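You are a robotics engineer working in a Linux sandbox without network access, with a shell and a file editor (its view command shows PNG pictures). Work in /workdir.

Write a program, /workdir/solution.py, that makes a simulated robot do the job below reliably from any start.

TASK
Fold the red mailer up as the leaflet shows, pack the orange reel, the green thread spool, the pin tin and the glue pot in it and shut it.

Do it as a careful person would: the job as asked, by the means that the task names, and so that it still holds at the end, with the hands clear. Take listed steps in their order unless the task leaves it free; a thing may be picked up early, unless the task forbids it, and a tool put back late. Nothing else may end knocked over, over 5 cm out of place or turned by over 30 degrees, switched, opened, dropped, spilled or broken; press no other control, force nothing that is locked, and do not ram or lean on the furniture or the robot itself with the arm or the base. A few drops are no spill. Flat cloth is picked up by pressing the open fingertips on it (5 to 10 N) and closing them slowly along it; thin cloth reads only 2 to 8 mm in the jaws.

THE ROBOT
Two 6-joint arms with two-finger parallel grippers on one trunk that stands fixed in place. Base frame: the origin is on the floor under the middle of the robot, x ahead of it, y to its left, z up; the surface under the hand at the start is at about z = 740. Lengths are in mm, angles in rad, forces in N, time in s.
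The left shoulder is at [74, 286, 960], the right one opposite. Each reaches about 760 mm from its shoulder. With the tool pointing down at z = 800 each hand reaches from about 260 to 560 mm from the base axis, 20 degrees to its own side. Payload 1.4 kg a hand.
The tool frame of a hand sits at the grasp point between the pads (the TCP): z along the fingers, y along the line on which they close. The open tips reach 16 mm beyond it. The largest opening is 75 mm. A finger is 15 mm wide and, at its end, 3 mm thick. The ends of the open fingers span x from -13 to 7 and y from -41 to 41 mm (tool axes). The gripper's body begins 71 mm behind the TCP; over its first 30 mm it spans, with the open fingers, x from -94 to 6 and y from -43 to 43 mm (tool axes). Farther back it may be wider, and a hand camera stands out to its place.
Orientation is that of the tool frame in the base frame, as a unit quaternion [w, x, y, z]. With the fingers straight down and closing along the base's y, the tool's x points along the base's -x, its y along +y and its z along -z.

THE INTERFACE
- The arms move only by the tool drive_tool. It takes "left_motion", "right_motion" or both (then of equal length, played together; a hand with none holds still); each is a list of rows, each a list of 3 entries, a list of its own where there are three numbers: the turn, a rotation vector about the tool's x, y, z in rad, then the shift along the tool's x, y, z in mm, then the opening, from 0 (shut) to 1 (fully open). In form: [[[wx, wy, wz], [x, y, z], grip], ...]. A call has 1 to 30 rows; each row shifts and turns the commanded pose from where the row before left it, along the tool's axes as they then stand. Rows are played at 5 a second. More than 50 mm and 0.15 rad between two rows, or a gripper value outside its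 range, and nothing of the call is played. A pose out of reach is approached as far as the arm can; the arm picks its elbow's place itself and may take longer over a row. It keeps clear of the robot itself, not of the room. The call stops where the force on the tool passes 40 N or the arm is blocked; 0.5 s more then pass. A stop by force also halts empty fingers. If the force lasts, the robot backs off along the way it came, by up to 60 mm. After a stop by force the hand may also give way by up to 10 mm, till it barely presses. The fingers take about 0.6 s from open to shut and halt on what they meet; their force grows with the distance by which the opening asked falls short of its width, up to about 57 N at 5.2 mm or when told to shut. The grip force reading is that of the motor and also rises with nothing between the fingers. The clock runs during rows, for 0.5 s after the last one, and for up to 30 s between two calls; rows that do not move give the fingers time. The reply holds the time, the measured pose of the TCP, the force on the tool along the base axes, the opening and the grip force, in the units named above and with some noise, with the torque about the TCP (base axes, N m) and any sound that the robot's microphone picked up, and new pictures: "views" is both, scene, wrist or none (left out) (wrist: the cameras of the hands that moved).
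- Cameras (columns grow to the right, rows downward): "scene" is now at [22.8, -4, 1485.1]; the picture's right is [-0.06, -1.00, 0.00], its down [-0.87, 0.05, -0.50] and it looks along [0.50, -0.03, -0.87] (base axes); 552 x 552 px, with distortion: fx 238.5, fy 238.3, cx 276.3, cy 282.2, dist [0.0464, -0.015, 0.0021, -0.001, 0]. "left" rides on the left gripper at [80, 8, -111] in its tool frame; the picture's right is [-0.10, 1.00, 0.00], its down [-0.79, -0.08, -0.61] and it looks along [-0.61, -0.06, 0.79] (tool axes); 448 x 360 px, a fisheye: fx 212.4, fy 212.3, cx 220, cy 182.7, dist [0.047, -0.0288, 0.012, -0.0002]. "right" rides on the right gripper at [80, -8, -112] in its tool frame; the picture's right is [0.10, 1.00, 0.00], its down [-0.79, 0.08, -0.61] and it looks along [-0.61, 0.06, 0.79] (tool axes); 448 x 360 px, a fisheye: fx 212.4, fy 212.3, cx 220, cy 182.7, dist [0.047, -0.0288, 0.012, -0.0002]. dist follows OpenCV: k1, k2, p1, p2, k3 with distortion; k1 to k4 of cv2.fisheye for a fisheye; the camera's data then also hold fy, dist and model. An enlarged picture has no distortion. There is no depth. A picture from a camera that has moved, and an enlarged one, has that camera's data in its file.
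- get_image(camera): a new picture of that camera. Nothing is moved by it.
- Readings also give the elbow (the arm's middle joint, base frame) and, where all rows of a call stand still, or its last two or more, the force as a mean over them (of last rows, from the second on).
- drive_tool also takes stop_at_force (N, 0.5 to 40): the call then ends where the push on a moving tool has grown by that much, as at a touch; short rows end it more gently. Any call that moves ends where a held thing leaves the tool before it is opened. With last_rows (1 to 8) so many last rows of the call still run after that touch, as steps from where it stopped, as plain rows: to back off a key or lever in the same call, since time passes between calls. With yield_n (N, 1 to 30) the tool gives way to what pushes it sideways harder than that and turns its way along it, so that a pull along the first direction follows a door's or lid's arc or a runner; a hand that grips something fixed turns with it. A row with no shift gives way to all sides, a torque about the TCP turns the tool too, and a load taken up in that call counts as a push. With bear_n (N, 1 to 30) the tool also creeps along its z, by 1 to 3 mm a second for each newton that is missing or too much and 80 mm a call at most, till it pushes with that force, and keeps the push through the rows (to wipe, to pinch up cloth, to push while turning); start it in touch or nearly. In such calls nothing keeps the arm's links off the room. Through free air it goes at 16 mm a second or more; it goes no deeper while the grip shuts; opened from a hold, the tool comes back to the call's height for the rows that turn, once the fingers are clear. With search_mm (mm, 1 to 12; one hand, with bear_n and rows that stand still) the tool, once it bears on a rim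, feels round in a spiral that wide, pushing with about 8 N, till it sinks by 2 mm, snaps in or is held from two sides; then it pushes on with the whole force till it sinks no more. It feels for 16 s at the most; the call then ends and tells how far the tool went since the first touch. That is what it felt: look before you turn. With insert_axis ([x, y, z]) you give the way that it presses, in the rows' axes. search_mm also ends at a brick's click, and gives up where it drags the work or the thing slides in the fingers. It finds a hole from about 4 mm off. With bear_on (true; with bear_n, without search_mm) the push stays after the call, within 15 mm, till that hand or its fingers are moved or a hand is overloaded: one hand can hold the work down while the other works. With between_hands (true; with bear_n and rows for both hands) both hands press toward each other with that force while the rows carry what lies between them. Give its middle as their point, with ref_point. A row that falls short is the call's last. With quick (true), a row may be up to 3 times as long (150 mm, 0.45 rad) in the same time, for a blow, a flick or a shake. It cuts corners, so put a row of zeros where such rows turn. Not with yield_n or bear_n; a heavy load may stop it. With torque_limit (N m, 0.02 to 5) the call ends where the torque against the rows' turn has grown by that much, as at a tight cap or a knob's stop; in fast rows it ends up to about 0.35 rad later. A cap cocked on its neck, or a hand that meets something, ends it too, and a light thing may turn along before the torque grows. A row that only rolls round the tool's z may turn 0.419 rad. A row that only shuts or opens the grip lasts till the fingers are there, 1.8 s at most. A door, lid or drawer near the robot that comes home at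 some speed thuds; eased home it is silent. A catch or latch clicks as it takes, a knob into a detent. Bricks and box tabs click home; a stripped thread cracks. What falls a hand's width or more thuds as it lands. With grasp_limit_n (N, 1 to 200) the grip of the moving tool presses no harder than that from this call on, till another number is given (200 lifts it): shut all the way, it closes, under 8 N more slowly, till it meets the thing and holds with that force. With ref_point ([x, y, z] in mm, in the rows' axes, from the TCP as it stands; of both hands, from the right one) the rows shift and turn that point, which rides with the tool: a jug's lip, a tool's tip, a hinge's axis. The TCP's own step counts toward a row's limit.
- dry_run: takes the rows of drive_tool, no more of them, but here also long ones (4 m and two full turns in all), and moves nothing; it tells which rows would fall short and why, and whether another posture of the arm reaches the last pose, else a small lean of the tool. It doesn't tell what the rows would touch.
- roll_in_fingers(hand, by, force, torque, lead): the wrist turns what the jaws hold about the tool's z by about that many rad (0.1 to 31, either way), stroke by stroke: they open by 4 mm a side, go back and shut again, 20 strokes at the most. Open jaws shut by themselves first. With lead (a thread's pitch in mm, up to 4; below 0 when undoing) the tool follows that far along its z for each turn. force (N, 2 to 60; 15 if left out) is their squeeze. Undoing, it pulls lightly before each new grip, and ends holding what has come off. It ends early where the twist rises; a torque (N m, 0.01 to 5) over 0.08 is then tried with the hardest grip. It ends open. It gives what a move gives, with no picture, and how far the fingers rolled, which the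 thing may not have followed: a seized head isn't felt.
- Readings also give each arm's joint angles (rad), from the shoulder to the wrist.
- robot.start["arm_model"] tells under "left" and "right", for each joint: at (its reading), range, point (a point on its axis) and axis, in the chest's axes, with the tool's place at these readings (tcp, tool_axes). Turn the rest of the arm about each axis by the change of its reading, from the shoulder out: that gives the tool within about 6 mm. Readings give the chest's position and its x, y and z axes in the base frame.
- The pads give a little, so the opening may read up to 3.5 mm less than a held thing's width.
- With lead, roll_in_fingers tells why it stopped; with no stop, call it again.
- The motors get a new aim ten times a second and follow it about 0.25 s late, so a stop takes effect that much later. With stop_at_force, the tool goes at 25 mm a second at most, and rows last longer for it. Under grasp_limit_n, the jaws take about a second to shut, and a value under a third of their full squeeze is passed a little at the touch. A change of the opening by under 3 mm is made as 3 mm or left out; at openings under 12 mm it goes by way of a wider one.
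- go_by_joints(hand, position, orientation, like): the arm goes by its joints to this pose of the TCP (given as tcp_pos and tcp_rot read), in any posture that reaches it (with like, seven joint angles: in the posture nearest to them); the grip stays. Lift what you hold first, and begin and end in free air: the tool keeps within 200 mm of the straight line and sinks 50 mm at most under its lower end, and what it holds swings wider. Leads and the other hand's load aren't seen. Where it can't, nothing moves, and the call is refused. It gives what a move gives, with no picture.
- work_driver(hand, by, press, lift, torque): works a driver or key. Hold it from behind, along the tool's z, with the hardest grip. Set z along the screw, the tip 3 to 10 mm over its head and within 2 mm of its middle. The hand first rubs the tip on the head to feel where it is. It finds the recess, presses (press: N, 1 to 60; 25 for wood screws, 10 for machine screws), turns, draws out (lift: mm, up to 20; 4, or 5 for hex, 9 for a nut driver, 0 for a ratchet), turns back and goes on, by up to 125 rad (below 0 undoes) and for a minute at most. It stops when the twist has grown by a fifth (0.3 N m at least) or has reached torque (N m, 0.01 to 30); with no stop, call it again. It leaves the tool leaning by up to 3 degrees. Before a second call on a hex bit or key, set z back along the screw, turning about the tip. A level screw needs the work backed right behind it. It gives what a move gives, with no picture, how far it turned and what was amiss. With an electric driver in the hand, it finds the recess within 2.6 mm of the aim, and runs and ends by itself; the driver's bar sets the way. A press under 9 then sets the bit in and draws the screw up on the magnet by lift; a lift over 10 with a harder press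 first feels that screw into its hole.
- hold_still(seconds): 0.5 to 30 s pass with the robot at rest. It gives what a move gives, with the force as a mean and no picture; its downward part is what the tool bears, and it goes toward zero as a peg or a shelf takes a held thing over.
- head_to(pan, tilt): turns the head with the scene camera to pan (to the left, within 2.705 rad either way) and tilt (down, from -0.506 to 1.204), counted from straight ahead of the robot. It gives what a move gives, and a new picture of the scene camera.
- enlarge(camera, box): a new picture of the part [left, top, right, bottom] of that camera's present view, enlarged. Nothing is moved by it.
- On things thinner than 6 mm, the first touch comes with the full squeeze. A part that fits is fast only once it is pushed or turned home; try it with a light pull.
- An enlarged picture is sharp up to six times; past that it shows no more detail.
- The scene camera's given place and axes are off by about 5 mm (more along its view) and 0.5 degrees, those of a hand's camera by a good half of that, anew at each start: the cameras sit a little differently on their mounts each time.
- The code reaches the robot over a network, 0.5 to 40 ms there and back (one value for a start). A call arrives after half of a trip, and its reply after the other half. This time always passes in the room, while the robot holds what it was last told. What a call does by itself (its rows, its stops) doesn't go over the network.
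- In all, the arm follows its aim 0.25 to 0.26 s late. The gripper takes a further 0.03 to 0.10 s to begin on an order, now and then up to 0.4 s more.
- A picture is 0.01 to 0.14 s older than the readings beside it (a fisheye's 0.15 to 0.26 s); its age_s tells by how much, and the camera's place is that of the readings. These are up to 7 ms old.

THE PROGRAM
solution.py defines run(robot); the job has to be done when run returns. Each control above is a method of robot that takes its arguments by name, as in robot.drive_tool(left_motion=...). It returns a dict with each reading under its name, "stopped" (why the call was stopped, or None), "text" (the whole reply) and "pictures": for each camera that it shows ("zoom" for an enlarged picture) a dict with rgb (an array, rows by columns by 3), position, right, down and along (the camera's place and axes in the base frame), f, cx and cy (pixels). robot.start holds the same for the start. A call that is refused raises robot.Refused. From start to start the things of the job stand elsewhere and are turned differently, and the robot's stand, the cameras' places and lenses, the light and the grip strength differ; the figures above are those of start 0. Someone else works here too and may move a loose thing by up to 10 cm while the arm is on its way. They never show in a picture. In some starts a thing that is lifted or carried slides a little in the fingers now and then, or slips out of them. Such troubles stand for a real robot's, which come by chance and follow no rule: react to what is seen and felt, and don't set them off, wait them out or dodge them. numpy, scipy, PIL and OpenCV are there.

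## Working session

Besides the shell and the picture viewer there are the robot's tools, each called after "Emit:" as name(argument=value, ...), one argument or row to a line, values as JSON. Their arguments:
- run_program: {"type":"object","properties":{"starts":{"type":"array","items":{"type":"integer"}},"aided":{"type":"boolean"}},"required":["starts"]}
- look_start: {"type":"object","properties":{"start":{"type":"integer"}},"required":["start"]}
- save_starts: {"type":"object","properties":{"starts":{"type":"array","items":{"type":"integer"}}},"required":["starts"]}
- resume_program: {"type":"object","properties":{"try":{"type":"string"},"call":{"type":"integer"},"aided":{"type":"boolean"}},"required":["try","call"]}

Start 0 reads:
clock: 0.0
left_tcp_pos: [266.5, 46.8, 953.7]
left_tcp_rot: [0.0, 0.009, 1.0, -0.017]
left_contact_force: [-0.6, 0.5, -0.7]
left_moment: [-0.08, -0.02, 0.03]
left_opening: 75.0
left_gripper_force: 0.0
left_joint angles: [0.782, 0.305, 0.0, 1.576, 1.236, 1.548, 0.764]
left_elbow: [130.9, 229.9, 1212.0]
right_tcp_pos: [351.1, -179.8, 950.9]
right_tcp_rot: [0.002, -0.005, 1.0, 0.009]
right_contact_force: [-0.4, -0.4, 0.8]
right_moment: [0.01, 0.0, -0.01]
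right_opening: 75.0
right_gripper_force: 0.1
right_joint angles: [0.339, 0.316, 0.0, 1.573, 1.243, 1.555, 0.328]
right_elbow: [156.1, -265.9, 1211.0]
chest position: [0.1, -0.1, 960.1]
chest axes: [[1.0, 0.0, 0.0], [0.0, 1.0, 0.0], [0.0, 0.0, 1.0]]
head pan, tilt: [-0.058, 1.049]
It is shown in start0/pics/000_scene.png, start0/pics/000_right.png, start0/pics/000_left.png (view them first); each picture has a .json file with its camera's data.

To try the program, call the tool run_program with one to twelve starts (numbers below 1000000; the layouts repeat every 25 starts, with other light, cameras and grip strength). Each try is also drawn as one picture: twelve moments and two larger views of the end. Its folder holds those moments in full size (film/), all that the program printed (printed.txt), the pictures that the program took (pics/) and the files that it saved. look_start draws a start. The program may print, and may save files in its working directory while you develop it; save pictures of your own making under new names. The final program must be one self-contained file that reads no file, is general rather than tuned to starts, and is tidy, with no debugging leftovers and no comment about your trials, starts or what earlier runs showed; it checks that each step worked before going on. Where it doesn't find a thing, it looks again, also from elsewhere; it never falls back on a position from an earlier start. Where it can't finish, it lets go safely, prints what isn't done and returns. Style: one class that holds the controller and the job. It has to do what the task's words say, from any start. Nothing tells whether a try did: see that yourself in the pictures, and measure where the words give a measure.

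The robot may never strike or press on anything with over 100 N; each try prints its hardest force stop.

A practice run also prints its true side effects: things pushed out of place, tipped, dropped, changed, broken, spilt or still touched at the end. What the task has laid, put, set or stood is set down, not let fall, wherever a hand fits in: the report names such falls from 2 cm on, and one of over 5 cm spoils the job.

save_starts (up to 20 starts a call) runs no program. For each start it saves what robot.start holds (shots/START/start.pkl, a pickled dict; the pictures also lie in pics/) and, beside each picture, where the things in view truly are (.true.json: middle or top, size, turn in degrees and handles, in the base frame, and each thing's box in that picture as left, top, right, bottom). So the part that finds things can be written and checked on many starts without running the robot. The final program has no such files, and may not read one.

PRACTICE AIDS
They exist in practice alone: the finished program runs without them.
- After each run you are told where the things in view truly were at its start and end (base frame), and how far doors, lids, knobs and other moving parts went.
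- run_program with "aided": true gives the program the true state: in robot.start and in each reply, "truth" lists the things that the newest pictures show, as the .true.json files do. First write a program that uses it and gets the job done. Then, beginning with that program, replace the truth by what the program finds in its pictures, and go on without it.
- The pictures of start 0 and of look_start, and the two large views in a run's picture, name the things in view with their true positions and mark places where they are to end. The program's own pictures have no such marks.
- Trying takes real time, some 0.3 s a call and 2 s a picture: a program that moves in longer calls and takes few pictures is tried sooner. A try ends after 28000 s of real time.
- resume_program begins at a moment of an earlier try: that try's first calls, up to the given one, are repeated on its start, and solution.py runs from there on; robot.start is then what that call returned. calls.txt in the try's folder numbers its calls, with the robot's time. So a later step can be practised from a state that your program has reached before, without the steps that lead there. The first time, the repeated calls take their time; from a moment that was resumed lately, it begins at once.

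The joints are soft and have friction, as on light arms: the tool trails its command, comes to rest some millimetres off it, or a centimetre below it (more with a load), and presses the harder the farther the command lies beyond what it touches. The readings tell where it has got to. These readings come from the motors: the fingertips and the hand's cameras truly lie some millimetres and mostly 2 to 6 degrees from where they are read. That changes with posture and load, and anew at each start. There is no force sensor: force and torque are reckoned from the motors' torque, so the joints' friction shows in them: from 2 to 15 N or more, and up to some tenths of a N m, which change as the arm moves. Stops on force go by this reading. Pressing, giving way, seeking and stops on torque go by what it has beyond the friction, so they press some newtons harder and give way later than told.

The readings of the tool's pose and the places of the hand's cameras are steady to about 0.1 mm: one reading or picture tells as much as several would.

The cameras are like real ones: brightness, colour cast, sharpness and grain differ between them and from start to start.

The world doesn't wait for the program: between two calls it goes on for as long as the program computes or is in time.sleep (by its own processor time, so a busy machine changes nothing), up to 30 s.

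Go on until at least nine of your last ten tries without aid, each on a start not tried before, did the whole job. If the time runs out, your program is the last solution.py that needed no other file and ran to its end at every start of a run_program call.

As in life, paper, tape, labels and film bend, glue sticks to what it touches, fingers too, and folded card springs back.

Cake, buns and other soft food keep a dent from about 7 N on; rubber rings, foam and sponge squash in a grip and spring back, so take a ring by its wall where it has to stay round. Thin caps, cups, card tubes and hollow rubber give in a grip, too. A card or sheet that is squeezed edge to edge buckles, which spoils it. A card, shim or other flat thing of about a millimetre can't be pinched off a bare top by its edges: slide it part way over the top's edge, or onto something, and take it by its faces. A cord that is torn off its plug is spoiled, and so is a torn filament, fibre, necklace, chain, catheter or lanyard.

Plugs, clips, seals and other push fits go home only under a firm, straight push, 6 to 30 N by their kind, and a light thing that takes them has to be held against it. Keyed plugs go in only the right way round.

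```bash
cd /workdir; ls -laR . | head -50; cat start0/pics/*.json | head -150; nproc; free -g; python3 -V; python3 -c "import cv2, scipy, numpy; print(cv2.__version__, scipy.__version__, numpy.__version__)"; pip list 2>/dev/null
```

```text
.:
total 16
drwxr-xr-x  4 agent agent 4096 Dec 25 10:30 .
drwxr-xr-x 22 root  root  4096 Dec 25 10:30 ..
drwxr-xr-x  2 agent agent 4096 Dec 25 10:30 pics
drwxr-xr-x  3 agent agent 4096 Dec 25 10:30 start0

./pics:
total 8
drwxr-xr-x 2 agent agent 4096 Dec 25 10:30 .
drwxr-xr-x 4 agent agent 4096 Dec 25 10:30 ..

./start0:
total 12
drwxr-xr-x 3 agent agent 4096 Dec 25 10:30 .
drwxr-xr-x 4 agent agent 4096 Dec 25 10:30 ..
drwxr-xr-x 2 agent agent 4096 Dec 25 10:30 pics

./start0/pics:
total 888
drwxr-xr-x 2 agent agent   4096 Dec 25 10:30 .
drwxr-xr-x 3 agent agent   4096 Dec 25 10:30 ..
-rw-r--r-- 1 agent agent    271 Jan  1  1970 000_left.json
-rw-r--r-- 1 agent agent 218260 Jan  1  1970 000_left.png
-rw-r--r-- 1 agent agent    271 Jan  1  1970 000_right.json
-rw-r--r-- 1 agent agent 250426 Jan  1  1970 000_right.png
-rw-r--r-- 1 agent agent    270 Jan  1  1970 000_scene.json
-rw-r--r-- 1 agent agent 413406 Jan  1  1970 000_scene.png
{"position": [187.5, 58.7, 1065.6], "right": [0.1139, 0.993, -0.0317], "down": [0.7853, -0.0704, 0.6151], "along": [0.6085, -0.0949, -0.7879], "f": 212.4, "cx": 220.0, "cy": 182.7, "fy": 212.3, "dist": [0.047, -0.0288, 0.012, -0.0002], "model": "fisheye", "age_s": 0.246}{"position": [271.8, -190.8, 1061.9], "right": [-0.1085, 0.9939, 0.018], "down": [0.7833, 0.0743, 0.6172], "along": [0.6121, 0.0811, -0.7866], "f": 212.4, "cx": 220.0, "cy": 182.7, "fy": 212.3, "dist": [0.047, -0.0288, 0.012, -0.0002], "model": "fisheye", "age_s": 0.183}{"position": [22.8, -4.0, 1485.1], "right": [-0.0577, -0.9983, 0.0],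 "down": [-0.8659, 0.05, -0.4977], "along": [0.4969, -0.0287, -0.8673], "f": 238.5, "cx": 276.3, "cy": 282.2, "fy": 238.3, "dist": [0.0464, -0.015, 0.0021, -0.001, 0], "model": "radial", "age_s": 0.036}2
               total        used        free      shared  buff/cache   available
Mem:               3           0           3           0           0           3
Swap:              0           0           0
Python 3.13.15
4.12.0 1.16.1 2.3.5
```

View /workdir/start0/pics/000_scene.png

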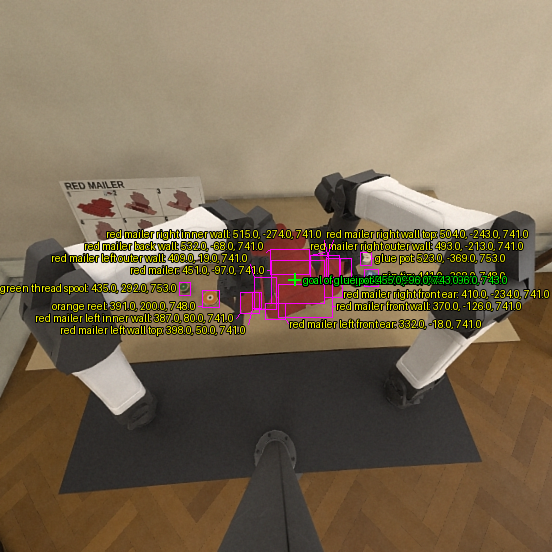

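View /workdir/start0/pics/000_right.png

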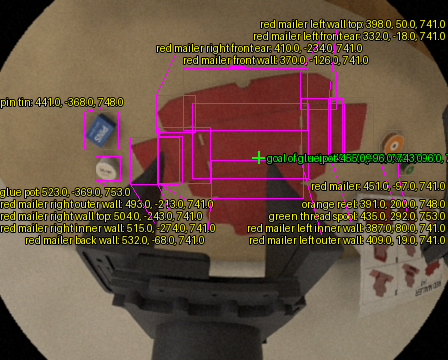

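View /workdir/start0/pics/000_left.png

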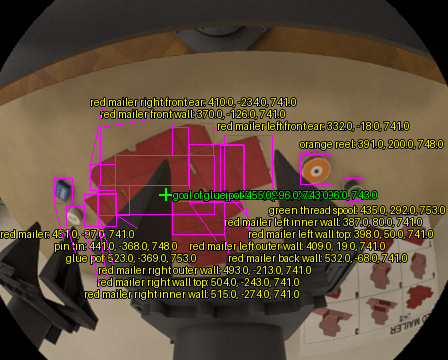

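Emit:
save_starts(
  starts=[0,1,2,3,4,5,6,7,8,9,10,11,12,13,14,15,16,17,18,19],
)

```text
shots/0: start.pkl, pics/000_scene.true.json, pics/000_right.true.json, pics/000_left.true.json
shots/1: start.pkl, pics/000_scene.true.json, pics/000_right.true.json, pics/000_left.true.json
shots/2: start.pkl, pics/000_scene.true.json, pics/000_right.true.json, pics/000_left.true.json
shots/3: start.pkl, pics/000_scene.true.json, pics/000_right.true.json, pics/000_left.true.json
shots/4: start.pkl, pics/000_scene.true.json, pics/000_right.true.json, pics/000_left.true.json
shots/5: start.pkl, pics/000_scene.true.json, pics/000_right.true.json, pics/000_left.true.json
shots/6: start.pkl, pics/000_scene.true.json, pics/000_right.true.json, pics/000_left.true.json
shots/7: start.pkl, pics/000_scene.true.json, pics/000_right.true.json, pics/000_left.true.json
shots/8: start.pkl, pics/000_scene.true.json, pics/000_right.true.json, pics/000_left.true.json
shots/9: start.pkl, pics/000_scene.true.json, pics/000_right.true.json, pics/000_left.true.json
shots/10: start.pkl, pics/000_scene.true.json, pics/000_right.true.json, pics/000_left.true.json
shots/11: start.pkl, pics/000_scene.true.json, pics/000_right.true.json, pics/000_left.true.json
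shots/12: start.pkl, pics/000_scene.true.json, pics/000_right.true.json, pics/000_left.true.json
shots/13: start.pkl, pics/000_scene.true.json, pics/000_right.true.json, pics/000_left.true.json
shots/14: start.pkl, pics/000_scene.true.json, pics/000_right.true.json, pics/000_left.true.json
shots/15: start.pkl, pics/000_scene.true.json, pics/000_right.true.json, pics/000_left.true.json
shots/16: start.pkl, pics/000_scene.true.json, pics/000_right.true.json, pics/000_left.true.json
shots/17: start.pkl, pics/000_scene.true.json, pics/000_right.true.json, pics/000_left.true.json
shots/18: start.pkl, pics/000_scene.true.json, pics/000_right.true.json, pics/000_left.true.json
shots/19: start.pkl, pics/000_scene.true.json, pics/000_right.true.json, pics/000_left.true.json
```

```bash
cd /workdir; ls -la shots/0 shots/0/pics; python3 -c "
import json,pickle
d=json.load(open('shots/0/pics/000_scene.true.json'))
print(type(d))
for t in (d if isinstance(d,list) else d.items()): print(t)
s=pickle.load(open('shots/0/start.pkl','rb'))
for k,v in s.items():
    if k=='pictures':
        for c,p in v.items(): print(c,{a:(b if a!='rgb' else b.shape) for a,b in p.items()})
    else: print(k,':',v)
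"
```

```text
shots/0:
total 1856
drwxr-xr-x  3 agent agent    4096 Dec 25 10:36 .
drwxr-xr-x 22 agent agent    4096 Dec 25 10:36 ..
drwxr-xr-x  2 agent agent    4096 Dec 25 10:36 pics
-rw-r--r--  1 agent agent 1886841 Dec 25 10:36 start.pkl

shots/0/pics:
total 880
drwxr-xr-x 2 agent agent   4096 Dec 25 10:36 .
drwxr-xr-x 3 agent agent   4096 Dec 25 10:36 ..
-rw-r--r-- 1 agent agent    271 Jan  1  1970 000_left.json
-rw-r--r-- 1 agent agent 202420 Jan  1  1970 000_left.png
-rw-r--r-- 1 agent agent   3288 Jan  1  1970 000_left.true.json
-rw-r--r-- 1 agent agent    271 Jan  1  1970 000_right.json
-rw-r--r-- 1 agent agent 244010 Jan  1  1970 000_right.png
-rw-r--r-- 1 agent agent   3289 Jan  1  1970 000_right.true.json
-rw-r--r-- 1 agent agent    270 Jan  1  1970 000_scene.json
-rw-r--r-- 1 agent agent 415192 Jan  1  1970 000_scene.png
-rw-r--r-- 1 agent agent   3296 Jan  1  1970 000_scene.true.json
<class 'dict'>
('time_s', 0.0)
('things', [{'name': 'red mailer', 'centre': [451.0, -97.0, 741.0], 'size': [186.0, 113.0, 3.0], 'yaw': -70.0, 'tilt': 0, 'foot_top_z': [740.0, 743.0], 'box': [271, 260, 324, 303]}, {'name': 'orange reel', 'centre': [391.0, 200.0, 748.0], 'size': [54.0, 54.0, 16.0], 'yaw': 45.0, 'tilt': 0, 'foot_top_z': [740.0, 756.0], 'box': [202, 290, 219, 307]}, {'name': 'red mailer inside', 'top': [455.0, -96.0, 743.0], 'size': [142.0, 86.0], 'yaw': -70.0}, {'name': 'green thread spool', 'centre': [435.0, 292.0, 753.0], 'size': [34.0, 34.0, 26.0], 'yaw': -106.0, 'tilt': 0, 'foot_top_z': [740.0, 766.0], 'box': [179, 282, 190, 295]}, {'name': 'pin tin', 'centre': [441.0, -368.0, 748.0], 'size': [56.0, 38.0, 17.0], 'yaw': -40.0, 'tilt': 0, 'foot_top_z': [740.0, 757.0], 'box': [364, 269, 378, 286]}, {'name': 'glue pot', 'centre': [523.0, -369.0, 753.0], 'size': [44.0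, 44.0, 26.0], 'yaw': 74.0, 'tilt': 0, 'foot_top_z': [740.0, 766.0], 'box': [360, 252, 371, 265]}, {'name': 'red mailer front wall', 'centre': [370.0, -126.0, 741.0], 'moves': 'turns', 'axis': [-0.34, 0.94, 0.0], 'pivot': [398.0, -116.0, 741.0], 'now': 0.0, 'shut_open': [90.0, 0.0], 'box': [278, 284, 332, 317]}, {'name': 'red mailer right front ear', 'centre': [410.0, -234.0, 741.0], 'handles': [[421.0, -251.0, 741.0]], 'moves': 'turns', 'axis': [-0.94, -0.34, 0.0], 'pivot': [400.0, -211.0, 741.0], 'now': -0.0, 'shut_open': [90.0, 0.0], 'box': [324, 281, 342, 297]}, {'name': 'red mailer left front ear', 'centre': [332.0, -18.0, 741.0], 'handles': [[329.0, 2.0, 741.0]], 'moves': 'turns', 'axis': [0.94, 0.34, 0.0], 'pivot': [339.0, -42.0, 741.0], 'now': -0.0, 'shut_open': [90.0, 0.0], 'box': [265, 303, 285, 319]}, {'name': 'red mailer left inner wall', 'centre': [387.0, 80.0, 741.0], 'handles': [[380.0, 100.0, 741.0]], 'moves': 'turns', 'axis': [0.94, 0.34, 0.0], 'pivot': [397.0, 53.0, 741.0], 'now': 0.0, 'shut_open': [90.0, 0.0], 'box': [240, 292, 259, 313]}, {'name': 'red mailer left wall top', 'centre': [398.0, 50.0, 741.0], 'moves': 'turns', 'axis': [0.94, 0.34, 0.0], 'pivot': [399.0, 46.0, 741.0], 'now': 0.0, 'shut_open': [90.0, 0.0], 'box': [252, 292, 261, 308]}, {'name': 'red mailer right outer wall', 'centre': [493.0, -213.0, 741.0], 'moves': 'turns', 'axis': [-0.94, -0.34, 0.0], 'pivot': [483.0, -185.0, 741.0], 'now': -0.0, 'shut_open': [90.0, 0.0], 'box': [310, 255, 339, 284]}, {'name': 'red mailer left outer wall', 'centre': [409.0, 19.0, 741.0], 'moves': 'turns', 'axis': [0.94, 0.34, 0.0], 'pivot': [419.0, -9.0, 741.0], 'now': -0.0, 'shut_open': [90.0, 0.0], 'box': [254, 277, 276, 309]}, {'name': 'red mailer right wall top', 'centre': [504.0, -243.0, 741.0], 'moves':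 'turns', 'axis': [-0.94, -0.34, 0.0], 'pivot': [503.0, -240.0, 741.0], 'now': 0.0, 'shut_open': [90.0, 0.0], 'box': [326, 258, 340, 277]}, {'name': 'red mailer right inner wall', 'centre': [515.0, -274.0, 741.0], 'handles': [[522.0, -294.0, 741.0]], 'moves': 'turns', 'axis': [-0.94, -0.34, 0.0], 'pivot': [505.0, -247.0, 741.0], 'now': 0.0, 'shut_open': [90.0, 0.0], 'box': [328, 258, 351, 277]}, {'name': 'red mailer back wall', 'centre': [532.0, -68.0, 741.0], 'moves': 'turns', 'axis': [0.34, -0.94, 0.0], 'pivot': [504.0, -78.0, 741.0], 'now': -0.0, 'shut_open': [90.0, 0.0], 'box': [270, 249, 309, 274]}])
stopped : None
text : clock: 0.0
left_tcp_pos: [266.5, 46.8, 953.7]
left_tcp_rot: [0.0, 0.009, 1.0, -0.017]
left_contact_force: [-0.6, 0.5, -0.7]
left_moment: [-0.08, -0.02, 0.03]
left_opening: 75.0
left_gripper_force: 0.0
left_joint angles: [0.782, 0.305, 0.0, 1.576, 1.236, 1.548, 0.764]
left_elbow: [130.9, 229.9, 1212.0]
right_tcp_pos: [351.1, -179.8, 950.9]
right_tcp_rot: [0.002, -0.005, 1.0, 0.009]
right_contact_force: [-0.4, -0.4, 0.8]
right_moment: [0.01, 0.0, -0.01]
right_opening: 75.0
right_gripper_force: 0.1
right_joint angles: [0.339, 0.316, 0.0, 1.573, 1.243, 1.555, 0.328]
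right_elbow: [156.1, -265.9, 1211.0]
chest position: [0.1, -0.1, 960.1]
chest axes: [[1.0, 0.0, 0.0], [0.0, 1.0, 0.0], [0.0, 0.0, 1.0]]
head pan, tilt: [-0.058, 1.049]
clock : 0.0
left_tcp_pos : [266.5, 46.8, 953.7]
left_tcp_rot : [0.0, 0.009, 1.0, -0.017]
left_contact_force : [-0.6, 0.5, -0.7]
left_moment : [-0.08, -0.02, 0.03]
left_opening : 75.0
left_gripper_force : 0.0
left_joint angles : [0.782, 0.305, 0.0, 1.576, 1.236, 1.548, 0.764]
left_elbow : [130.9, 229.9, 1212.0]
right_tcp_pos : [351.1, -179.8, 950.9]
right_tcp_rot : [0.002, -0.005, 1.0, 0.009]
right_contact_force : [-0.4, -0.4, 0.8]
right_moment : [0.01, 0.0, -0.01]
right_opening : 75.0
right_gripper_force : 0.1
right_joint angles : [0.339, 0.316, 0.0, 1.573, 1.243, 1.555, 0.328]
right_elbow : [156.1, -265.9, 1211.0]
chest position : [0.1, -0.1, 960.1]
chest axes : [[1.0, 0.0, 0.0], [0.0, 1.0, 0.0], [0.0, 0.0, 1.0]]
head pan, tilt : [-0.058, 1.049]
scene {'position': array([  22.8,   -4. , 1485.1]), 'right': array([-0.0577, -0.9983,  0.    ]), 'down': array([-0.8659,  0.05  , -0.4977]), 'along': array([ 0.4969, -0.0287, -0.8673]), 'f': 238.5, 'cx': 276.3, 'cy': 282.2, 'fy': 238.3, 'dist': array([ 0.0464, -0.015 ,  0.0021, -0.001 ,  0.    ]), 'model': 'radial', 'age_s': 0.036, 'rgb': (552, 552, 3)}
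right {'position': array([ 271.8, -190.8, 1061.9]), 'right': array([-0.1085,  0.9939,  0.018 ]), 'down': array([0.7833, 0.0743, 0.6172]), 'along': array([ 0.6121,  0.0811, -0.7866]), 'f': 212.4, 'cx': 220.0, 'cy': 182.7, 'fy': 212.3, 'dist': array([ 0.047 , -0.0288,  0.012 , -0.0002]), 'model': 'fisheye', 'age_s': 0.183, 'rgb': (360, 448, 3)}
left {'position': array([ 187.5,   58.7, 1065.6]), 'right': array([ 0.1139,  0.993 , -0.0317]), 'down': array([ 0.7853, -0.0704,  0.6151]), 'along': array([ 0.6085, -0.0949, -0.7879]), 'f': 212.4, 'cx': 220.0, 'cy': 182.7, 'fy': 212.3, 'dist': array([ 0.047 , -0.0288,  0.012 , -0.0002]), 'model': 'fisheye', 'age_s': 0.246, 'rgb': (360, 448, 3)}
arm_model : {'left': {'at': [0.78173, 0.30613, 0.0, 1.57551, 1.23657, 1.54776, 0.7648], 'range': [[-2.58309, 3.01942], [-1.53589, 2.05949], [0.0, 0.0], [0.03491, 3.05433], [-1.53589, 1.53589], [0.03491, 3.10669], [-2.05949, 2.05949]], 'point': [[60.0, 300.0, -40.9], [74.2, 285.9, 0.0], [74.2, 285.9, 0.0], [130.7, 229.8, 251.7], [309.2, 52.6, 233.9], [338.5, 23.6, 160.8], [310.5, 50.2, 124.6]], 'axis': [[0.0, 0.0, -1.0], [0.7045, 0.7097, 0.0], [0.0, 0.0, 0.0], [0.7045, 0.7097, 0.0], [0.7045, 0.7097, 0.0], [0.7095, -0.7043, 0.0234], [-0.0003, 0.0328, 0.9995]], 'slides': [False, False, False, False, False, False, False], 'tcp': [266.5, 46.7, -6.3], 'tool_axes': [[-0.9999, 0.0171, -0.0009], [0.0171, 0.9993, -0.0328], [0.0003, -0.0328, -0.9995]]}, 'right': {'at': [0.33842, 0.31678, 0.0, 1.57237, 1.2425, 1.55544, 0.32812], 'range': [[-2.58309, 3.01942], [-1.53589, 2.05949], [0.0, 0.0], [0.03491, 3.05433], [-1.53589, 1.53589], [0.03491, 3.10669], [-2.05949, 2.05949]], 'point': [[60.0, -300.0, -40.9], [78.9, -293.3, 0.0], [78.9, -293.3, 0.0], [156.4, -266.0, 250.9], [393.6, -182.6, 231.2], [431.6, -169.2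, 157.6], [394.5, -181.7, 121.9]], 'axis': [[0.0, 0.0, 1.0], [-0.332, 0.9433, 0.0], [0.0, 0.0, 0.0], [-0.332, 0.9433, 0.0], [-0.332, 0.9433, 0.0], [-0.9432, -0.3319, -0.0099], [0.0043, 0.0178, -0.9998]], 'slides': [False, False, False, False, False, False, False], 'tcp': [351.0, -179.8, -9.3], 'tool_axes': [[-0.9999, -0.0103, -0.0044], [-0.0104, 0.9998, 0.0178], [0.0043, 0.0178, -0.9998]]}}
```

Emit:
save_starts(
  starts=[20,21,22,23,24],
)

```text
shots/20: start.pkl, pics/000_scene.true.json, pics/000_right.true.json, pics/000_left.true.json
shots/21: start.pkl, pics/000_scene.true.json, pics/000_right.true.json, pics/000_left.true.json
shots/22: start.pkl, pics/000_scene.true.json, pics/000_right.true.json, pics/000_left.true.json
shots/23: start.pkl, pics/000_scene.true.json, pics/000_right.true.json, pics/000_left.true.json
shots/24: start.pkl, pics/000_scene.true.json, pics/000_right.true.json, pics/000_left.true.json
```

```bash
cd /workdir; python3 -c "
import json,pickle
for i in range(25):
    T={}
    for c in ['scene','left','right']:
        d=json.load(open(f'shots/{i}/pics/000_{c}.true.json'))
        for t in d['things']: T[t['name']]=t
    s=pickle.load(open(f'shots/{i}/start.pkl','rb'))
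    print(i, s['left_tcp_pos'], s['right_tcp_pos'],s['head pan, tilt'])
    for n,t in T.items():
        if 'size' in t and 'inside' not in n: print('    ',n,t['centre'],t['size'],t['yaw'])
    print('    ',[n[11:] for n,t in T.items() if 'size' not in t and n[11:] not in ('front wall','right front ear','left front ear','left inner wall','left wall top','right outer wall','left outer wall','right wall top','right inner wall','back wall')])
"
python3 -c "
from PIL import Image
ims=[Image.open(f'/workdir/shots/{i}/pics/000_scene.png').crop((26,120,526,400)) for i in range(12)]
W=Image.new('RGB',(1500,280*4))
for i,m in enumerate(ims): W.paste(m,((i%3)*500,(i//3)*280))
W.save('/workdir/pics/m1.png')
"
```

```text
0 [266.5, 46.8, 953.7] [351.1, -179.8, 950.9] [-0.058, 1.049]
     red mailer [451.0, -97.0, 741.0] [186.0, 113.0, 3.0] -70.0
     orange reel [391.0, 200.0, 748.0] [54.0, 54.0, 16.0] 45.0
     green thread spool [435.0, 292.0, 753.0] [34.0, 34.0, 26.0] -106.0
     pin tin [441.0, -368.0, 748.0] [56.0, 38.0, 17.0] -40.0
     glue pot [523.0, -369.0, 753.0] [44.0, 44.0, 26.0] 74.0
     []
1 [270.5, -18.9, 953.4] [295.9, -320.9, 950.6] [-0.408, 1.045]
     red mailer [479.0, -229.0, 741.0] [186.0, 113.0, 3.0] -32.0
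     orange reel [315.0, -1.0, 748.0] [54.0, 54.0, 16.0] -70.0
     green thread spool [376.0, 106.0, 753.0] [34.0, 34.0, 26.0] -172.0
     pin tin [357.0, -501.0, 748.0] [56.0, 38.0, 17.0] 108.0
     glue pot [519.0, -448.0, 753.0] [44.0, 44.0, 26.0] 169.0
     ['left back ear', 'left lid wing']
2 [318.4, 103.2, 952.1] [309.2, -125.3, 979.1] [-0.031, 1.082]
     red mailer [475.0, -39.0, 741.0] [186.0, 113.0, 3.0] 80.0
     orange reel [267.0, 203.0, 748.0] [54.0, 54.0, 16.0] -173.0
     green thread spool [379.0, 257.0, 753.0] [34.0, 34.0, 26.0] 112.0
     pin tin [363.0, -286.0, 748.0] [56.0, 38.0, 17.0] 83.0
     glue pot [577.0, -236.0, 753.0] [44.0, 44.0, 26.0] 164.0
     ['right lid wing', 'right back ear', 'left lid wing', 'lid', 'left back ear', 'tuck flap']
3 [275.4, 12.3, 953.0] [289.2, -272.1, 989.9] [-0.168, 1.117]
     red mailer [475.0, -125.0, 741.0] [186.0, 113.0, 3.0] 100.0
     orange reel [268.0, 217.0, 748.0] [54.0, 54.0, 16.0] -113.0
     green thread spool [360.0, 155.0, 753.0] [34.0, 34.0, 26.0] 135.0
     pin tin [254.0, -371.0, 748.0] [56.0, 38.0, 17.0] -78.0
     glue pot [365.0, -428.0, 753.0] [44.0, 44.0, 26.0] 30.0
     ['right lid wing', 'right back ear', 'left lid wing', 'lid', 'tuck flap', 'left back ear']
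4 [312.7, 114.2, 950.6] [334.6, -209.0, 949.1] [-0.199, 1.091]
     red mailer [422.0, -47.0, 741.0] [186.0, 113.0, 3.0] -74.0
     orange reel [388.0, 238.0, 748.0] [54.0, 54.0, 16.0] 33.0
     green thread spool [548.0, 208.0, 753.0] [34.0, 34.0, 26.0] 175.0
     pin tin [320.0, -359.0, 748.0] [56.0, 38.0, 17.0] 100.0
     glue pot [427.0, -370.0, 753.0] [44.0, 44.0, 26.0] 153.0
     ['left back ear']
5 [292.9, 169.8, 984.0] [307.2, -126.9, 1001.2] [0.019, 1.025]
     red mailer [426.0, 31.0, 741.0] [186.0, 113.0, 3.0] -86.0
     orange reel [574.0, 230.0, 748.0] [54.0, 54.0, 16.0] -153.0
     green thread spool [436.0, 372.0, 753.0] [34.0, 34.0, 26.0] 53.0
     pin tin [379.0, -299.0, 748.0] [56.0, 38.0, 17.0] 17.0
     glue pot [532.0, -209.0, 753.0] [44.0, 44.0, 26.0] -68.0
     ['left back ear']
6 [307.1, 128.8, 973.6] [307.8, -124.8, 950.8] [-0.009, 1.065]
     red mailer [417.0, 49.0, 741.0] [186.0, 113.0, 3.0] -95.0
     orange reel [315.0, 293.0, 748.0] [54.0, 54.0, 16.0] -19.0
     green thread spool [551.0, 243.0, 753.0] [34.0, 34.0, 26.0] 107.0
     pin tin [341.0, -292.0, 748.0] [56.0, 38.0, 17.0] 142.0
     glue pot [575.0, -150.0, 753.0] [44.0, 44.0, 26.0] 16.0
     ['right back ear']
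7 [268.5, 35.1, 952.1] [275.8, -573.1, 952.0] [-0.059, 1.068]
     red mailer [485.0, -96.0, 741.0] [186.0, 113.0, 3.0] -94.0
     orange reel [454.0, 232.0, 748.0] [54.0, 54.0, 16.0] -117.0
     green thread spool [350.0, 134.0, 753.0] [34.0, 34.0, 26.0] -84.0
     pin tin [527.0, -379.0, 748.0] [56.0, 38.0, 17.0] 38.0
     glue pot [637.0, -408.0, 753.0] [44.0, 44.0, 26.0] -61.0
     ['left back ear']
8 [381.8, 234.9, 949.4] [265.0, -49.1, 951.0] [0.225, 1.042]
     red mailer [436.0, 107.0, 741.0] [186.0, 113.0, 3.0] -90.0
     orange reel [599.0, 316.0, 748.0] [54.0, 54.0, 16.0] -169.0
     green thread spool [366.0, 457.0, 753.0] [34.0, 34.0, 26.0] 88.0
     pin tin [590.0, -193.0, 748.0] [56.0, 38.0, 17.0] 52.0
     glue pot [357.0, -196.0, 753.0] [44.0, 44.0, 26.0] 10.0
     ['left back ear']
9 [345.1, 190.9, 950.0] [317.5, -101.5, 950.8] [0.068, 1.089]
     red mailer [422.0, 54.0, 741.0] [186.0, 113.0, 3.0] -94.0
     orange reel [495.0, 340.0, 748.0] [54.0, 54.0, 16.0] 14.0
     green thread spool [360.0, 349.0, 753.0] [34.0, 34.0, 26.0] 1.0
     pin tin [463.0, -319.0, 748.0] [56.0, 38.0, 17.0] 98.0
     glue pot [240.0, -205.0, 753.0] [44.0, 44.0, 26.0] 94.0
     ['left back ear']
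10 [351.1, 190.4, 951.6] [358.0, -166.1, 951.8] [-0.079, 0.967]
     red mailer [476.0, 43.0, 741.0] [186.0, 113.0, 3.0] 158.0
     orange reel [419.0, 251.0, 748.0] [54.0, 54.0, 16.0] 119.0
     green thread spool [546.0, 239.0, 753.0] [34.0, 34.0, 26.0] -1.0
     pin tin [764.0, -145.0, 748.0] [56.0, 38.0, 17.0] -47.0
     glue pot [511.0, -327.0, 753.0] [44.0, 44.0, 26.0] -135.0
     ['tuck flap', 'lid', 'right lid wing', 'left lid wing']
11 [319.6, 89.2, 952.0] [332.6, -212.9, 950.2] [-0.129, 0.981]
     red mailer [396.0, -145.0, 741.0] [186.0, 113.0, 3.0] -81.0
     orange reel [459.0, 253.0, 748.0] [54.0, 54.0, 16.0] 139.0
     green thread spool [539.0, 73.0, 753.0] [34.0, 34.0, 26.0] -165.0
     pin tin [489.0, -415.0, 748.0] [56.0, 38.0, 17.0] 164.0
     glue pot [708.0, -226.0, 753.0] [44.0, 44.0, 26.0] -157.0
     ['right back ear']
12 [265.6, 49.3, 953.7] [323.9, -228.7, 1007.0] [-0.122, 1.101]
     red mailer [373.0, -74.0, 741.0] [186.0, 113.0, 3.0] 115.0
     orange reel [407.0, 182.0, 748.0] [54.0, 54.0, 16.0] -148.0
     green thread spool [369.0, 300.0, 753.0] [34.0, 34.0, 26.0] -48.0
     pin tin [464.0, -344.0, 748.0] [56.0, 38.0, 17.0] -51.0
     glue pot [314.0, -416.0, 753.0] [44.0, 44.0, 26.0] 65.0
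     ['right back ear', 'right lid wing', 'left back ear', 'left lid wing']
13 [263.4, 76.9, 994.7] [249.4, -101.4, 1011.5] [0.012, 1.122]
     red mailer [337.0, -34.0, 741.0] [186.0, 113.0, 3.0] -105.0
     orange reel [446.0, 334.0, 748.0] [54.0, 54.0, 16.0] 167.0
     green thread spool [328.0, 351.0, 753.0] [34.0, 34.0, 26.0] 114.0
     pin tin [312.0, -332.0, 748.0] [56.0, 38.0, 17.0] 51.0
     glue pot [457.0, -304.0, 753.0] [44.0, 44.0, 26.0] -109.0
     ['right back ear']
14 [261.5, 84.2, 997.1] [287.5, -168.0, 1005.4] [-0.141, 1.054]
     red mailer [386.0, -66.0, 741.0] [186.0, 113.0, 3.0] -84.0
     orange reel [506.0, 219.0, 748.0] [54.0, 54.0, 16.0] -11.0
     green thread spool [349.0, 288.0, 753.0] [34.0, 34.0, 26.0] -95.0
     pin tin [556.0, -287.0, 748.0] [56.0, 38.0, 17.0] -102.0
     glue pot [337.0, -383.0, 753.0] [44.0, 44.0, 26.0] -166.0
     ['left back ear']
15 [326.0, 224.5, 1001.9] [267.5, -56.7, 949.9] [0.361, 1.117]
     red mailer [435.0, 49.0, 741.0] [186.0, 113.0, 3.0] -92.0
     orange reel [306.0, 387.0, 748.0] [54.0, 54.0, 16.0] 62.0
     green thread spool [444.0, 341.0, 753.0] [34.0, 34.0, 26.0] -114.0
     pin tin [585.0, -143.0, 748.0] [56.0, 38.0, 17.0] -105.0
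     glue pot [262.0, -189.0, 753.0] [44.0, 44.0, 26.0] -12.0
     ['right back ear']
16 [319.6, 237.0, 975.2] [325.9, -89.3, 950.2] [0.206, 1.08]
     red mailer [407.0, 78.0, 741.0] [186.0, 113.0, 3.0] -111.0
     orange reel [296.0, 398.0, 748.0] [54.0, 54.0, 16.0] 172.0
     green thread spool [435.0, 336.0, 753.0] [34.0, 34.0, 26.0] 124.0
     pin tin [534.0, -257.0, 748.0] [56.0, 38.0, 17.0] -82.0
     glue pot [448.0, -187.0, 753.0] [44.0, 44.0, 26.0] -139.0
     ['right back ear']
17 [298.0, 398.5, 946.7] [209.6, -516.2, 989.8] [-0.183, 0.883]
     red mailer [452.0, -166.0, 741.0] [186.0, 113.0, 3.0] -95.0
     orange reel [600.0, 36.0, 748.0] [54.0, 54.0, 16.0] -41.0
     green thread spool [654.0, 167.0, 753.0] [34.0, 34.0, 26.0] -153.0
     pin tin [576.0, -361.0, 748.0] [56.0, 38.0, 17.0] -97.0
     glue pot [476.0, -450.0, 753.0] [44.0, 44.0, 26.0] -54.0
     []
18 [291.5, 408.5, 990.1] [300.6, -260.4, 993.2] [-0.339, 1.065]
     red mailer [498.0, -161.0, 741.0] [186.0, 113.0, 3.0] 66.0
     orange reel [488.0, 201.0, 748.0] [54.0, 54.0, 16.0] -167.0
     green thread spool [523.0, 111.0, 753.0] [34.0, 34.0, 26.0] -72.0
     pin tin [413.0, -429.0, 748.0] [56.0, 38.0, 17.0] 74.0
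     glue pot [701.0, -281.0, 753.0] [44.0, 44.0, 26.0] -92.0
     ['left lid wing', 'left back ear', 'lid', 'tuck flap', 'right lid wing']
19 [293.9, 415.0, 1012.5] [221.6, -500.7, 970.4] [-0.384, 1.147]
     red mailer [475.0, -85.0, 741.0] [186.0, 113.0, 3.0] 148.0
     orange reel [380.0, 207.0, 748.0] [54.0, 54.0, 16.0] -32.0
     green thread spool [501.0, 142.0, 753.0] [34.0, 34.0, 26.0] -46.0
     pin tin [408.0, -482.0, 748.0] [56.0, 38.0, 17.0] 101.0
     glue pot [608.0, -337.0, 753.0] [44.0, 44.0, 26.0] -127.0
     ['tuck flap', 'lid', 'left lid wing', 'right lid wing']
20 [312.3, 118.8, 951.3] [256.3, -83.6, 997.2] [0.113, 1.049]
     red mailer [521.0, 46.0, 741.0] [186.0, 113.0, 3.0] 146.0
     orange reel [313.0, 358.0, 748.0] [54.0, 54.0, 16.0] 40.0
     green thread spool [298.0, 229.0, 753.0] [34.0, 34.0, 26.0] -120.0
     pin tin [404.0, -301.0, 748.0] [56.0, 38.0, 17.0] -32.0
     glue pot [549.0, -244.0, 753.0] [44.0, 44.0, 26.0] 87.0
     ['right back ear', 'right lid wing', 'tuck flap', 'lid']
21 [361.4, 166.4, 950.7] [359.0, -164.3, 950.3] [-0.075, 1.033]
     red mailer [395.0, 3.0, 741.0] [186.0, 113.0, 3.0] -121.0
     orange reel [348.0, 242.0, 748.0] [54.0, 54.0, 16.0] -162.0
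     green thread spool [626.0, 182.0, 753.0] [34.0, 34.0, 26.0] 173.0
     pin tin [640.0, -233.0, 748.0] [56.0, 38.0, 17.0] -152.0
     glue pot [577.0, -407.0, 753.0] [44.0, 44.0, 26.0] 153.0
     ['right back ear', 'right lid wing']
22 [274.6, 19.6, 953.5] [333.6, -212.9, 950.4] [-0.159, 1.052]
     red mailer [473.0, -121.0, 741.0] [186.0, 113.0, 3.0] -131.0
     orange reel [453.0, 323.0, 748.0] [54.0, 54.0, 16.0] -130.0
     green thread spool [383.0, 176.0, 753.0] [34.0, 34.0, 26.0] -59.0
     pin tin [345.0, -474.0, 748.0] [56.0, 38.0, 17.0] 64.0
     glue pot [466.0, -423.0, 753.0] [44.0, 44.0, 26.0] 100.0
     ['right back ear', 'right lid wing', 'lid']
23 [273.5, 34.9, 952.2] [350.2, -289.4, 978.6] [-0.065, 1.014]
     red mailer [438.0, -148.0, 741.0] [186.0, 113.0, 3.0] -71.0
     orange reel [340.0, 304.0, 748.0] [54.0, 54.0, 16.0] 55.0
     green thread spool [448.0, 196.0, 753.0] [34.0, 34.0, 26.0] 31.0
     pin tin [453.0, -434.0, 748.0] [56.0, 38.0, 17.0] -78.0
     glue pot [672.0, -258.0, 753.0] [44.0, 44.0, 26.0] 111.0
     ['left back ear']
24 [350.2, 494.3, 951.2] [245.9, -484.7, 1004.1] [-0.175, 1.201]
     red mailer [441.0, -41.0, 741.0] [186.0, 113.0, 3.0] -75.0
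     orange reel [335.0, 239.0, 748.0] [54.0, 54.0, 16.0] -17.0
     green thread spool [521.0, 208.0, 753.0] [34.0, 34.0, 26.0] -32.0
     pin tin [342.0, -353.0, 748.0] [56.0, 38.0, 17.0] -68.0
     glue pot [505.0, -315.0, 753.0] [44.0, 44.0, 26.0] -179.0
     leaflet [750.0, 379.0, 873.0] [420.0, 193.0, 265.0] -99.0
     []
```

View /workdir/pics/m1.png

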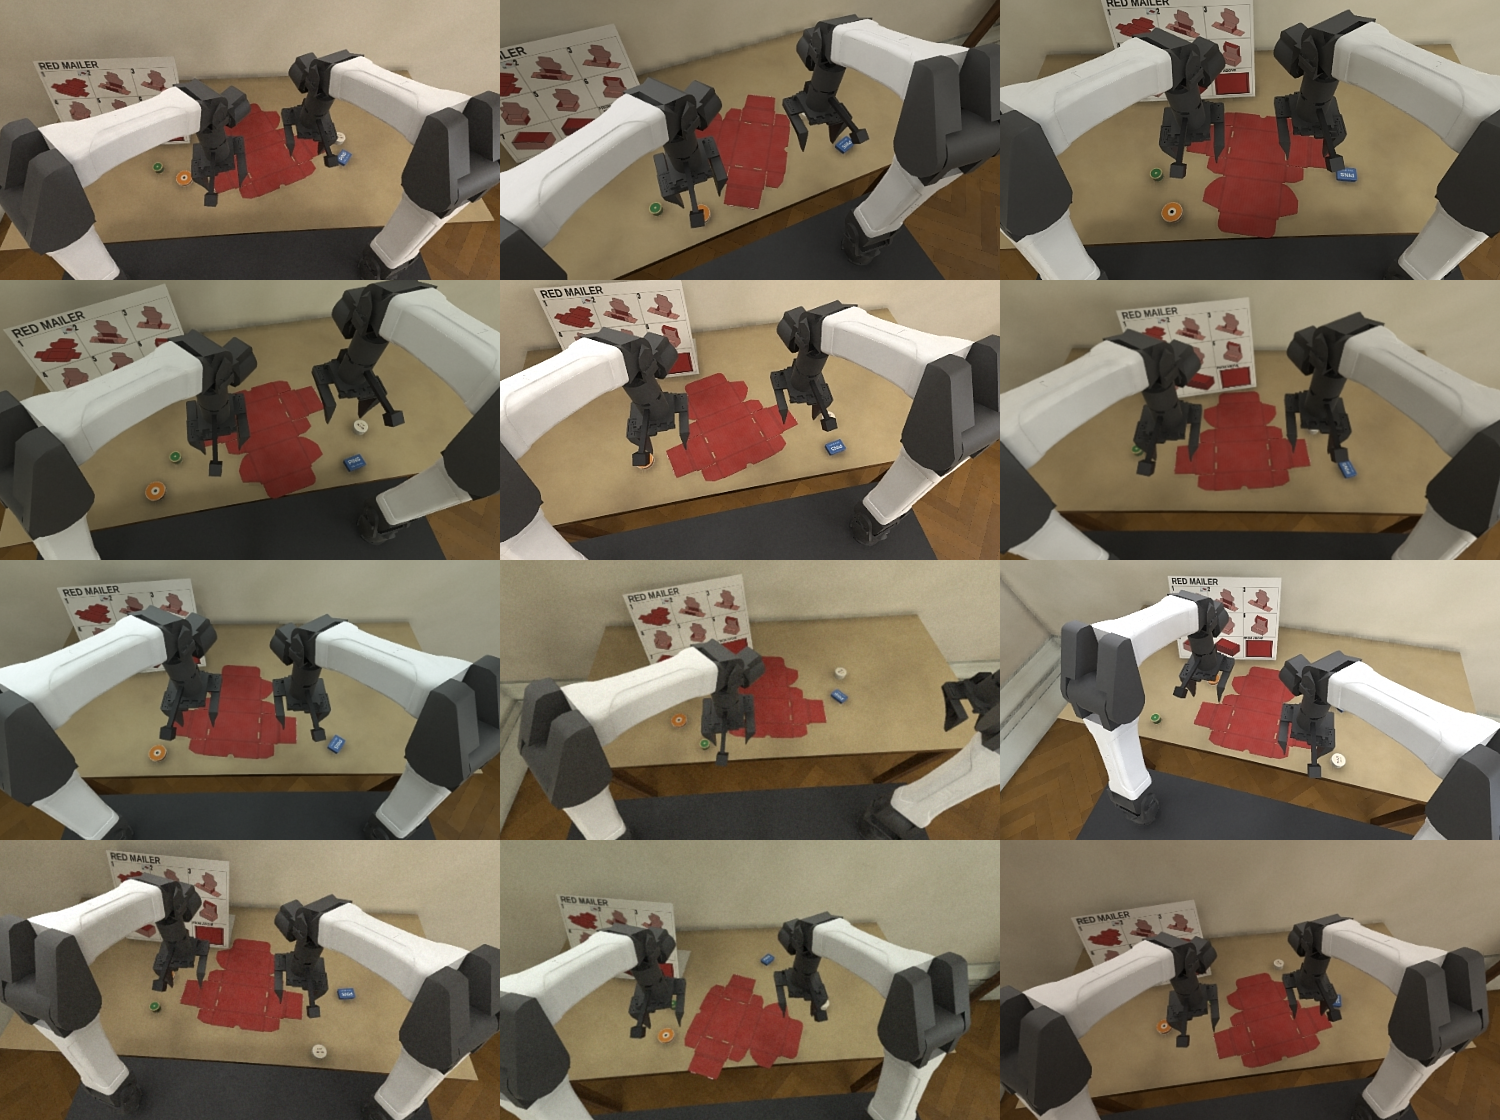

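```bash
cd /workdir; cat > solution.py <<'E'
import numpy as np, json
from PIL import Image
def run(robot):
    print(robot.start.get('truth'))
    r=robot.head_to(pan=0.4,tilt=0.75)
    print(r['text'])
    for k,box in enumerate([[180,190,340,330],[190,200,270,280],[250,200,330,280],[190,250,270,330],[250,250,330,330]]):
        r=robot.enlarge(camera='scene',box=box)
        print(r['text'])
    r=robot.head_to(pan=0.0,tilt=1.0)
    r=robot.enlarge(camera='scene',box=[176,176,376,376])
    print({k:v for k,v in r['pictures']['zoom'].items() if k!='rgb'}, r['pictures']['zoom']['rgb'].shape)
E
```

```text
(no output)
```

Emit:
run_program(
  starts=[24],
  aided=true,
)

```text
start 24: the program ran to its end; ended at 3 s after 8 calls; force stops 0; side effects: none; picture: runs/003_start24/film.png
truly, at the start (base frame, mm): red mailer middle [441.0, -41.0, 741.0], turned -75.0 degrees; orange reel middle [335.0, 239.0, 748.0], turned -17.0 degrees; red mailer inside top [445.0, -40.0, 743.0], turned -75.0 degrees; green thread spool middle [521.0, 208.0, 753.0], turned -32.0 degrees; pin tin middle [342.0, -353.0, 748.0], turned -68.0 degrees; glue pot middle [505.0, -315.0, 753.0], turned -179.0 degrees; red mailer left inner wall middle [391.0, 140.0, 741.0], turned to 0.0 degrees (shut 90.0, open 0.0); leaflet middle [750.0, 379.0, 873.0], turned -99.0 degrees; red mailer right front ear middle [390.0, -174.0, 741.0], turned to -0.0 degrees (shut 90.0, open 0.0); red mailer left wall top middle [400.0, 109.0, 741.0], turned to 0.0 degrees (shut 90.0, open 0.0); red mailer right inner wall middle [491.0, -223.0, 741.0], turned to 0.0 degrees (shut 90.0, open 0.0)
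truly, at the end (base frame, mm): red mailer middle [441.0, -41.0, 741.0], turned -75.0 degrees; orange reel middle [335.0, 239.0, 748.0], turned -17.0 degrees; red mailer inside top [445.0, -40.0, 743.0], turned -75.0 degrees; green thread spool middle [521.0, 208.0, 753.0], turned -32.0 degrees; pin tin middle [342.0, -353.0, 748.0], turned -68.0 degrees; glue pot middle [505.0, -315.0, 753.0], turned -179.0 degrees; red mailer left inner wall middle [391.0, 140.0, 741.0], turned to 0.0 degrees (shut 90.0, open 0.0); leaflet middle [750.0, 379.0, 873.0], turned -99.0 degrees; red mailer right front ear middle [390.0, -174.0, 741.0], turned to -0.0 degrees (shut 90.0, open 0.0); red mailer left wall top middle [400.0, 109.0, 741.0], turned to 0.0 degrees (shut 90.0, open 0.0); red mailer right inner wall middle [491.0, -223.0, 741.0], turned to 0.0 degrees (shut 90.0, open 0.0)
truly, parts that move: red mailer left inner wall turns from 90 (shut) to 0 (open) degrees: 0 at the start, 0 to 0 on the way, 0 at the end; red mailer right front ear turns from 90 (shut) to 0 (open) degrees: -0 at the start, -0 to -0 on the way, -0 at the end; red mailer left wall top turns from 90 (shut) to 0 (open) degrees: 0 at the start, 0 to 0 on the way, 0 at the end; red mailer right inner wall turns from 90 (shut) to 0 (open) degrees: 0 at the start, 0 to 0 on the way, 0 at the end
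re': [342.0, -353.0, 748.0], 'size': [56.0, 38.0, 17.0], 'yaw': -68.0, 'tilt': 0, 'foot_top_z': [740.0, 757.0]}, {'name': 'glue pot', 'centre': [505.0, -315.0, 753.0], 'size': [44.0, 44.0, 26.0], 'yaw': -179.0, 'tilt': 0, 'foot_top_z': [740.0, 766.0]}, {'name': 'red mailer left inner wall', 'centre': [391.0, 140.0, 741.0], 'handles': [[386.0, 161.0, 741.0]], 'moves': 'turns', 'axis': [0.96, 0.27, 0.0], 'pivot': [399.0, 112.0, 741.0], 'now': 0.0, 'shut_open': [90.0, 0.0]}, {'name': 'leaflet', 'centre': [750.0, 379.0, 873.0], 'size': [420.0, 193.0, 265.0], 'yaw': -99.0, 'tilt': 0, 'foot_top_z': [740.0, 1005.0]}, {'name': 'red mailer right front ear', 'centre': [390.0, -174.0, 741.0], 'handles': [[399.0, -192.0, 741.0]], 'moves': 'turns', 'axis': [-0.96, -0.27, 0.0], 'pivot': [382.0, -151.0, 741.0], 'now': -0.0, 'shut_open': [90.0, 0.0]}, {'name': 'red mailer left wall top', 'centre': [400.0, 109.0, 741.0], 'moves': 'turns', 'axis': [0.96, 0.27, 0.0], 'pivot': [401.0, 106.0, 741.0], 'now': 0.0, 'shut_open': [90.0, 0.0]}, {'name': 'red mailer right inner wall', 'centre': [491.0, -223.0, 741.0], 'handles': [[497.0, -243.0, 741.0]], 'moves': 'turns', 'axis': [-0.96, -0.27, 0.0], 'pivot': [484.0, -195.0, 741.0], 'now': 0.0, 'shut_open': [90.0, 0.0]}]
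clock: 1.4
left_tcp_pos: [350.2, 494.4, 951.2]
left_tcp_rot: [0.005, -0.008, 1.0, 0.011]
left_contact_force: [-1.0, -0.3, 0.6]
left_moment: [0.0, 0.02, -0.01]
left_opening: 75.0
left_gripper_force: 0.1
left_joint angles: [-0.522, 0.429, 0.0, 1.414, 1.278, 1.587, -0.506]
left_elbow: [173.1, 365.1, 1200.2]
right_tcp_pos: [245.9, -484.7, 1004.1]
right_tcp_rot: [0.007, 0.008, 1.0, -0.003]
right_contact_force: [0.4, -0.4, 0.1]
right_moment: [0.0, -0.01, -0.02]
right_opening: 75.0
right_gripper_force: 0.0
right_joint angles: [-0.681, 0.079, 0.0, 1.646, 1.403, 1.566, -0.665]
right_elbow: [91.9, -324.9, 1223.0]
chest position: [-0.1, 0.0, 960.1]
chest axes: [[1.0, 0.0, 0.0], [0.0, 1.0, 0.0], [0.0, 0.0, 1.0]]
head pan, tilt: [0.401, 0.75]
3.47 times; it has an f, cx and cy of its own
6.92 times; it has an f, cx and cy of its own
6.91 times; it has an f, cx and cy of its own
6.90 times; it has an f, cx and cy of its own
6.90 times; it has an f, cx and cy of its own
{'position': array([  25.6,    0. , 1489.8]), 'right': array([ 2.e-04, -1.e+00,  0.e+00]), 'down': array([-8.414e-01, -2.000e-04, -5.405e-01]), 'along': array([ 5.405e-01,  1.000e-04, -8.414e-01]), 'f': 611.9, 'cx': 276.4, 'cy': 293.5, 'age_s': 0.032} (552, 552, 3)
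```

```bash
cd /workdir; ls -R runs/003_start24; cat runs/003_start24/calls.txt
```

```text
runs/003_start24:
calls.txt
film
film.png
pics
printed.txt
solution.py

runs/003_start24/film:
00_0s.png
01_0s.png
02_1s.png
03_1s.png
04_1s.png
05_1s.png
06_3s.png
07_3s.png
08_3s.png
09_3s.png
10_3s.png
11_3s.png

runs/003_start24/pics:
000_left.json
000_left.png
000_right.json
000_right.png
000_scene.json
000_scene.png
001_scene.json
001_scene.png
002_zoom.json
002_zoom.png
003_zoom.json
003_zoom.png
004_zoom.json
004_zoom.png
005_zoom.json
005_zoom.png
006_zoom.json
006_zoom.png
007_scene.json
007_scene.png
008_zoom.json
008_zoom.png
1 1.4 s head_to
2 1.4 s enlarge
3 1.5 s enlarge
4 1.5 s enlarge
5 1.5 s enlarge
6 1.5 s enlarge
7 2.8 s head_to
8 2.8 s enlarge
```

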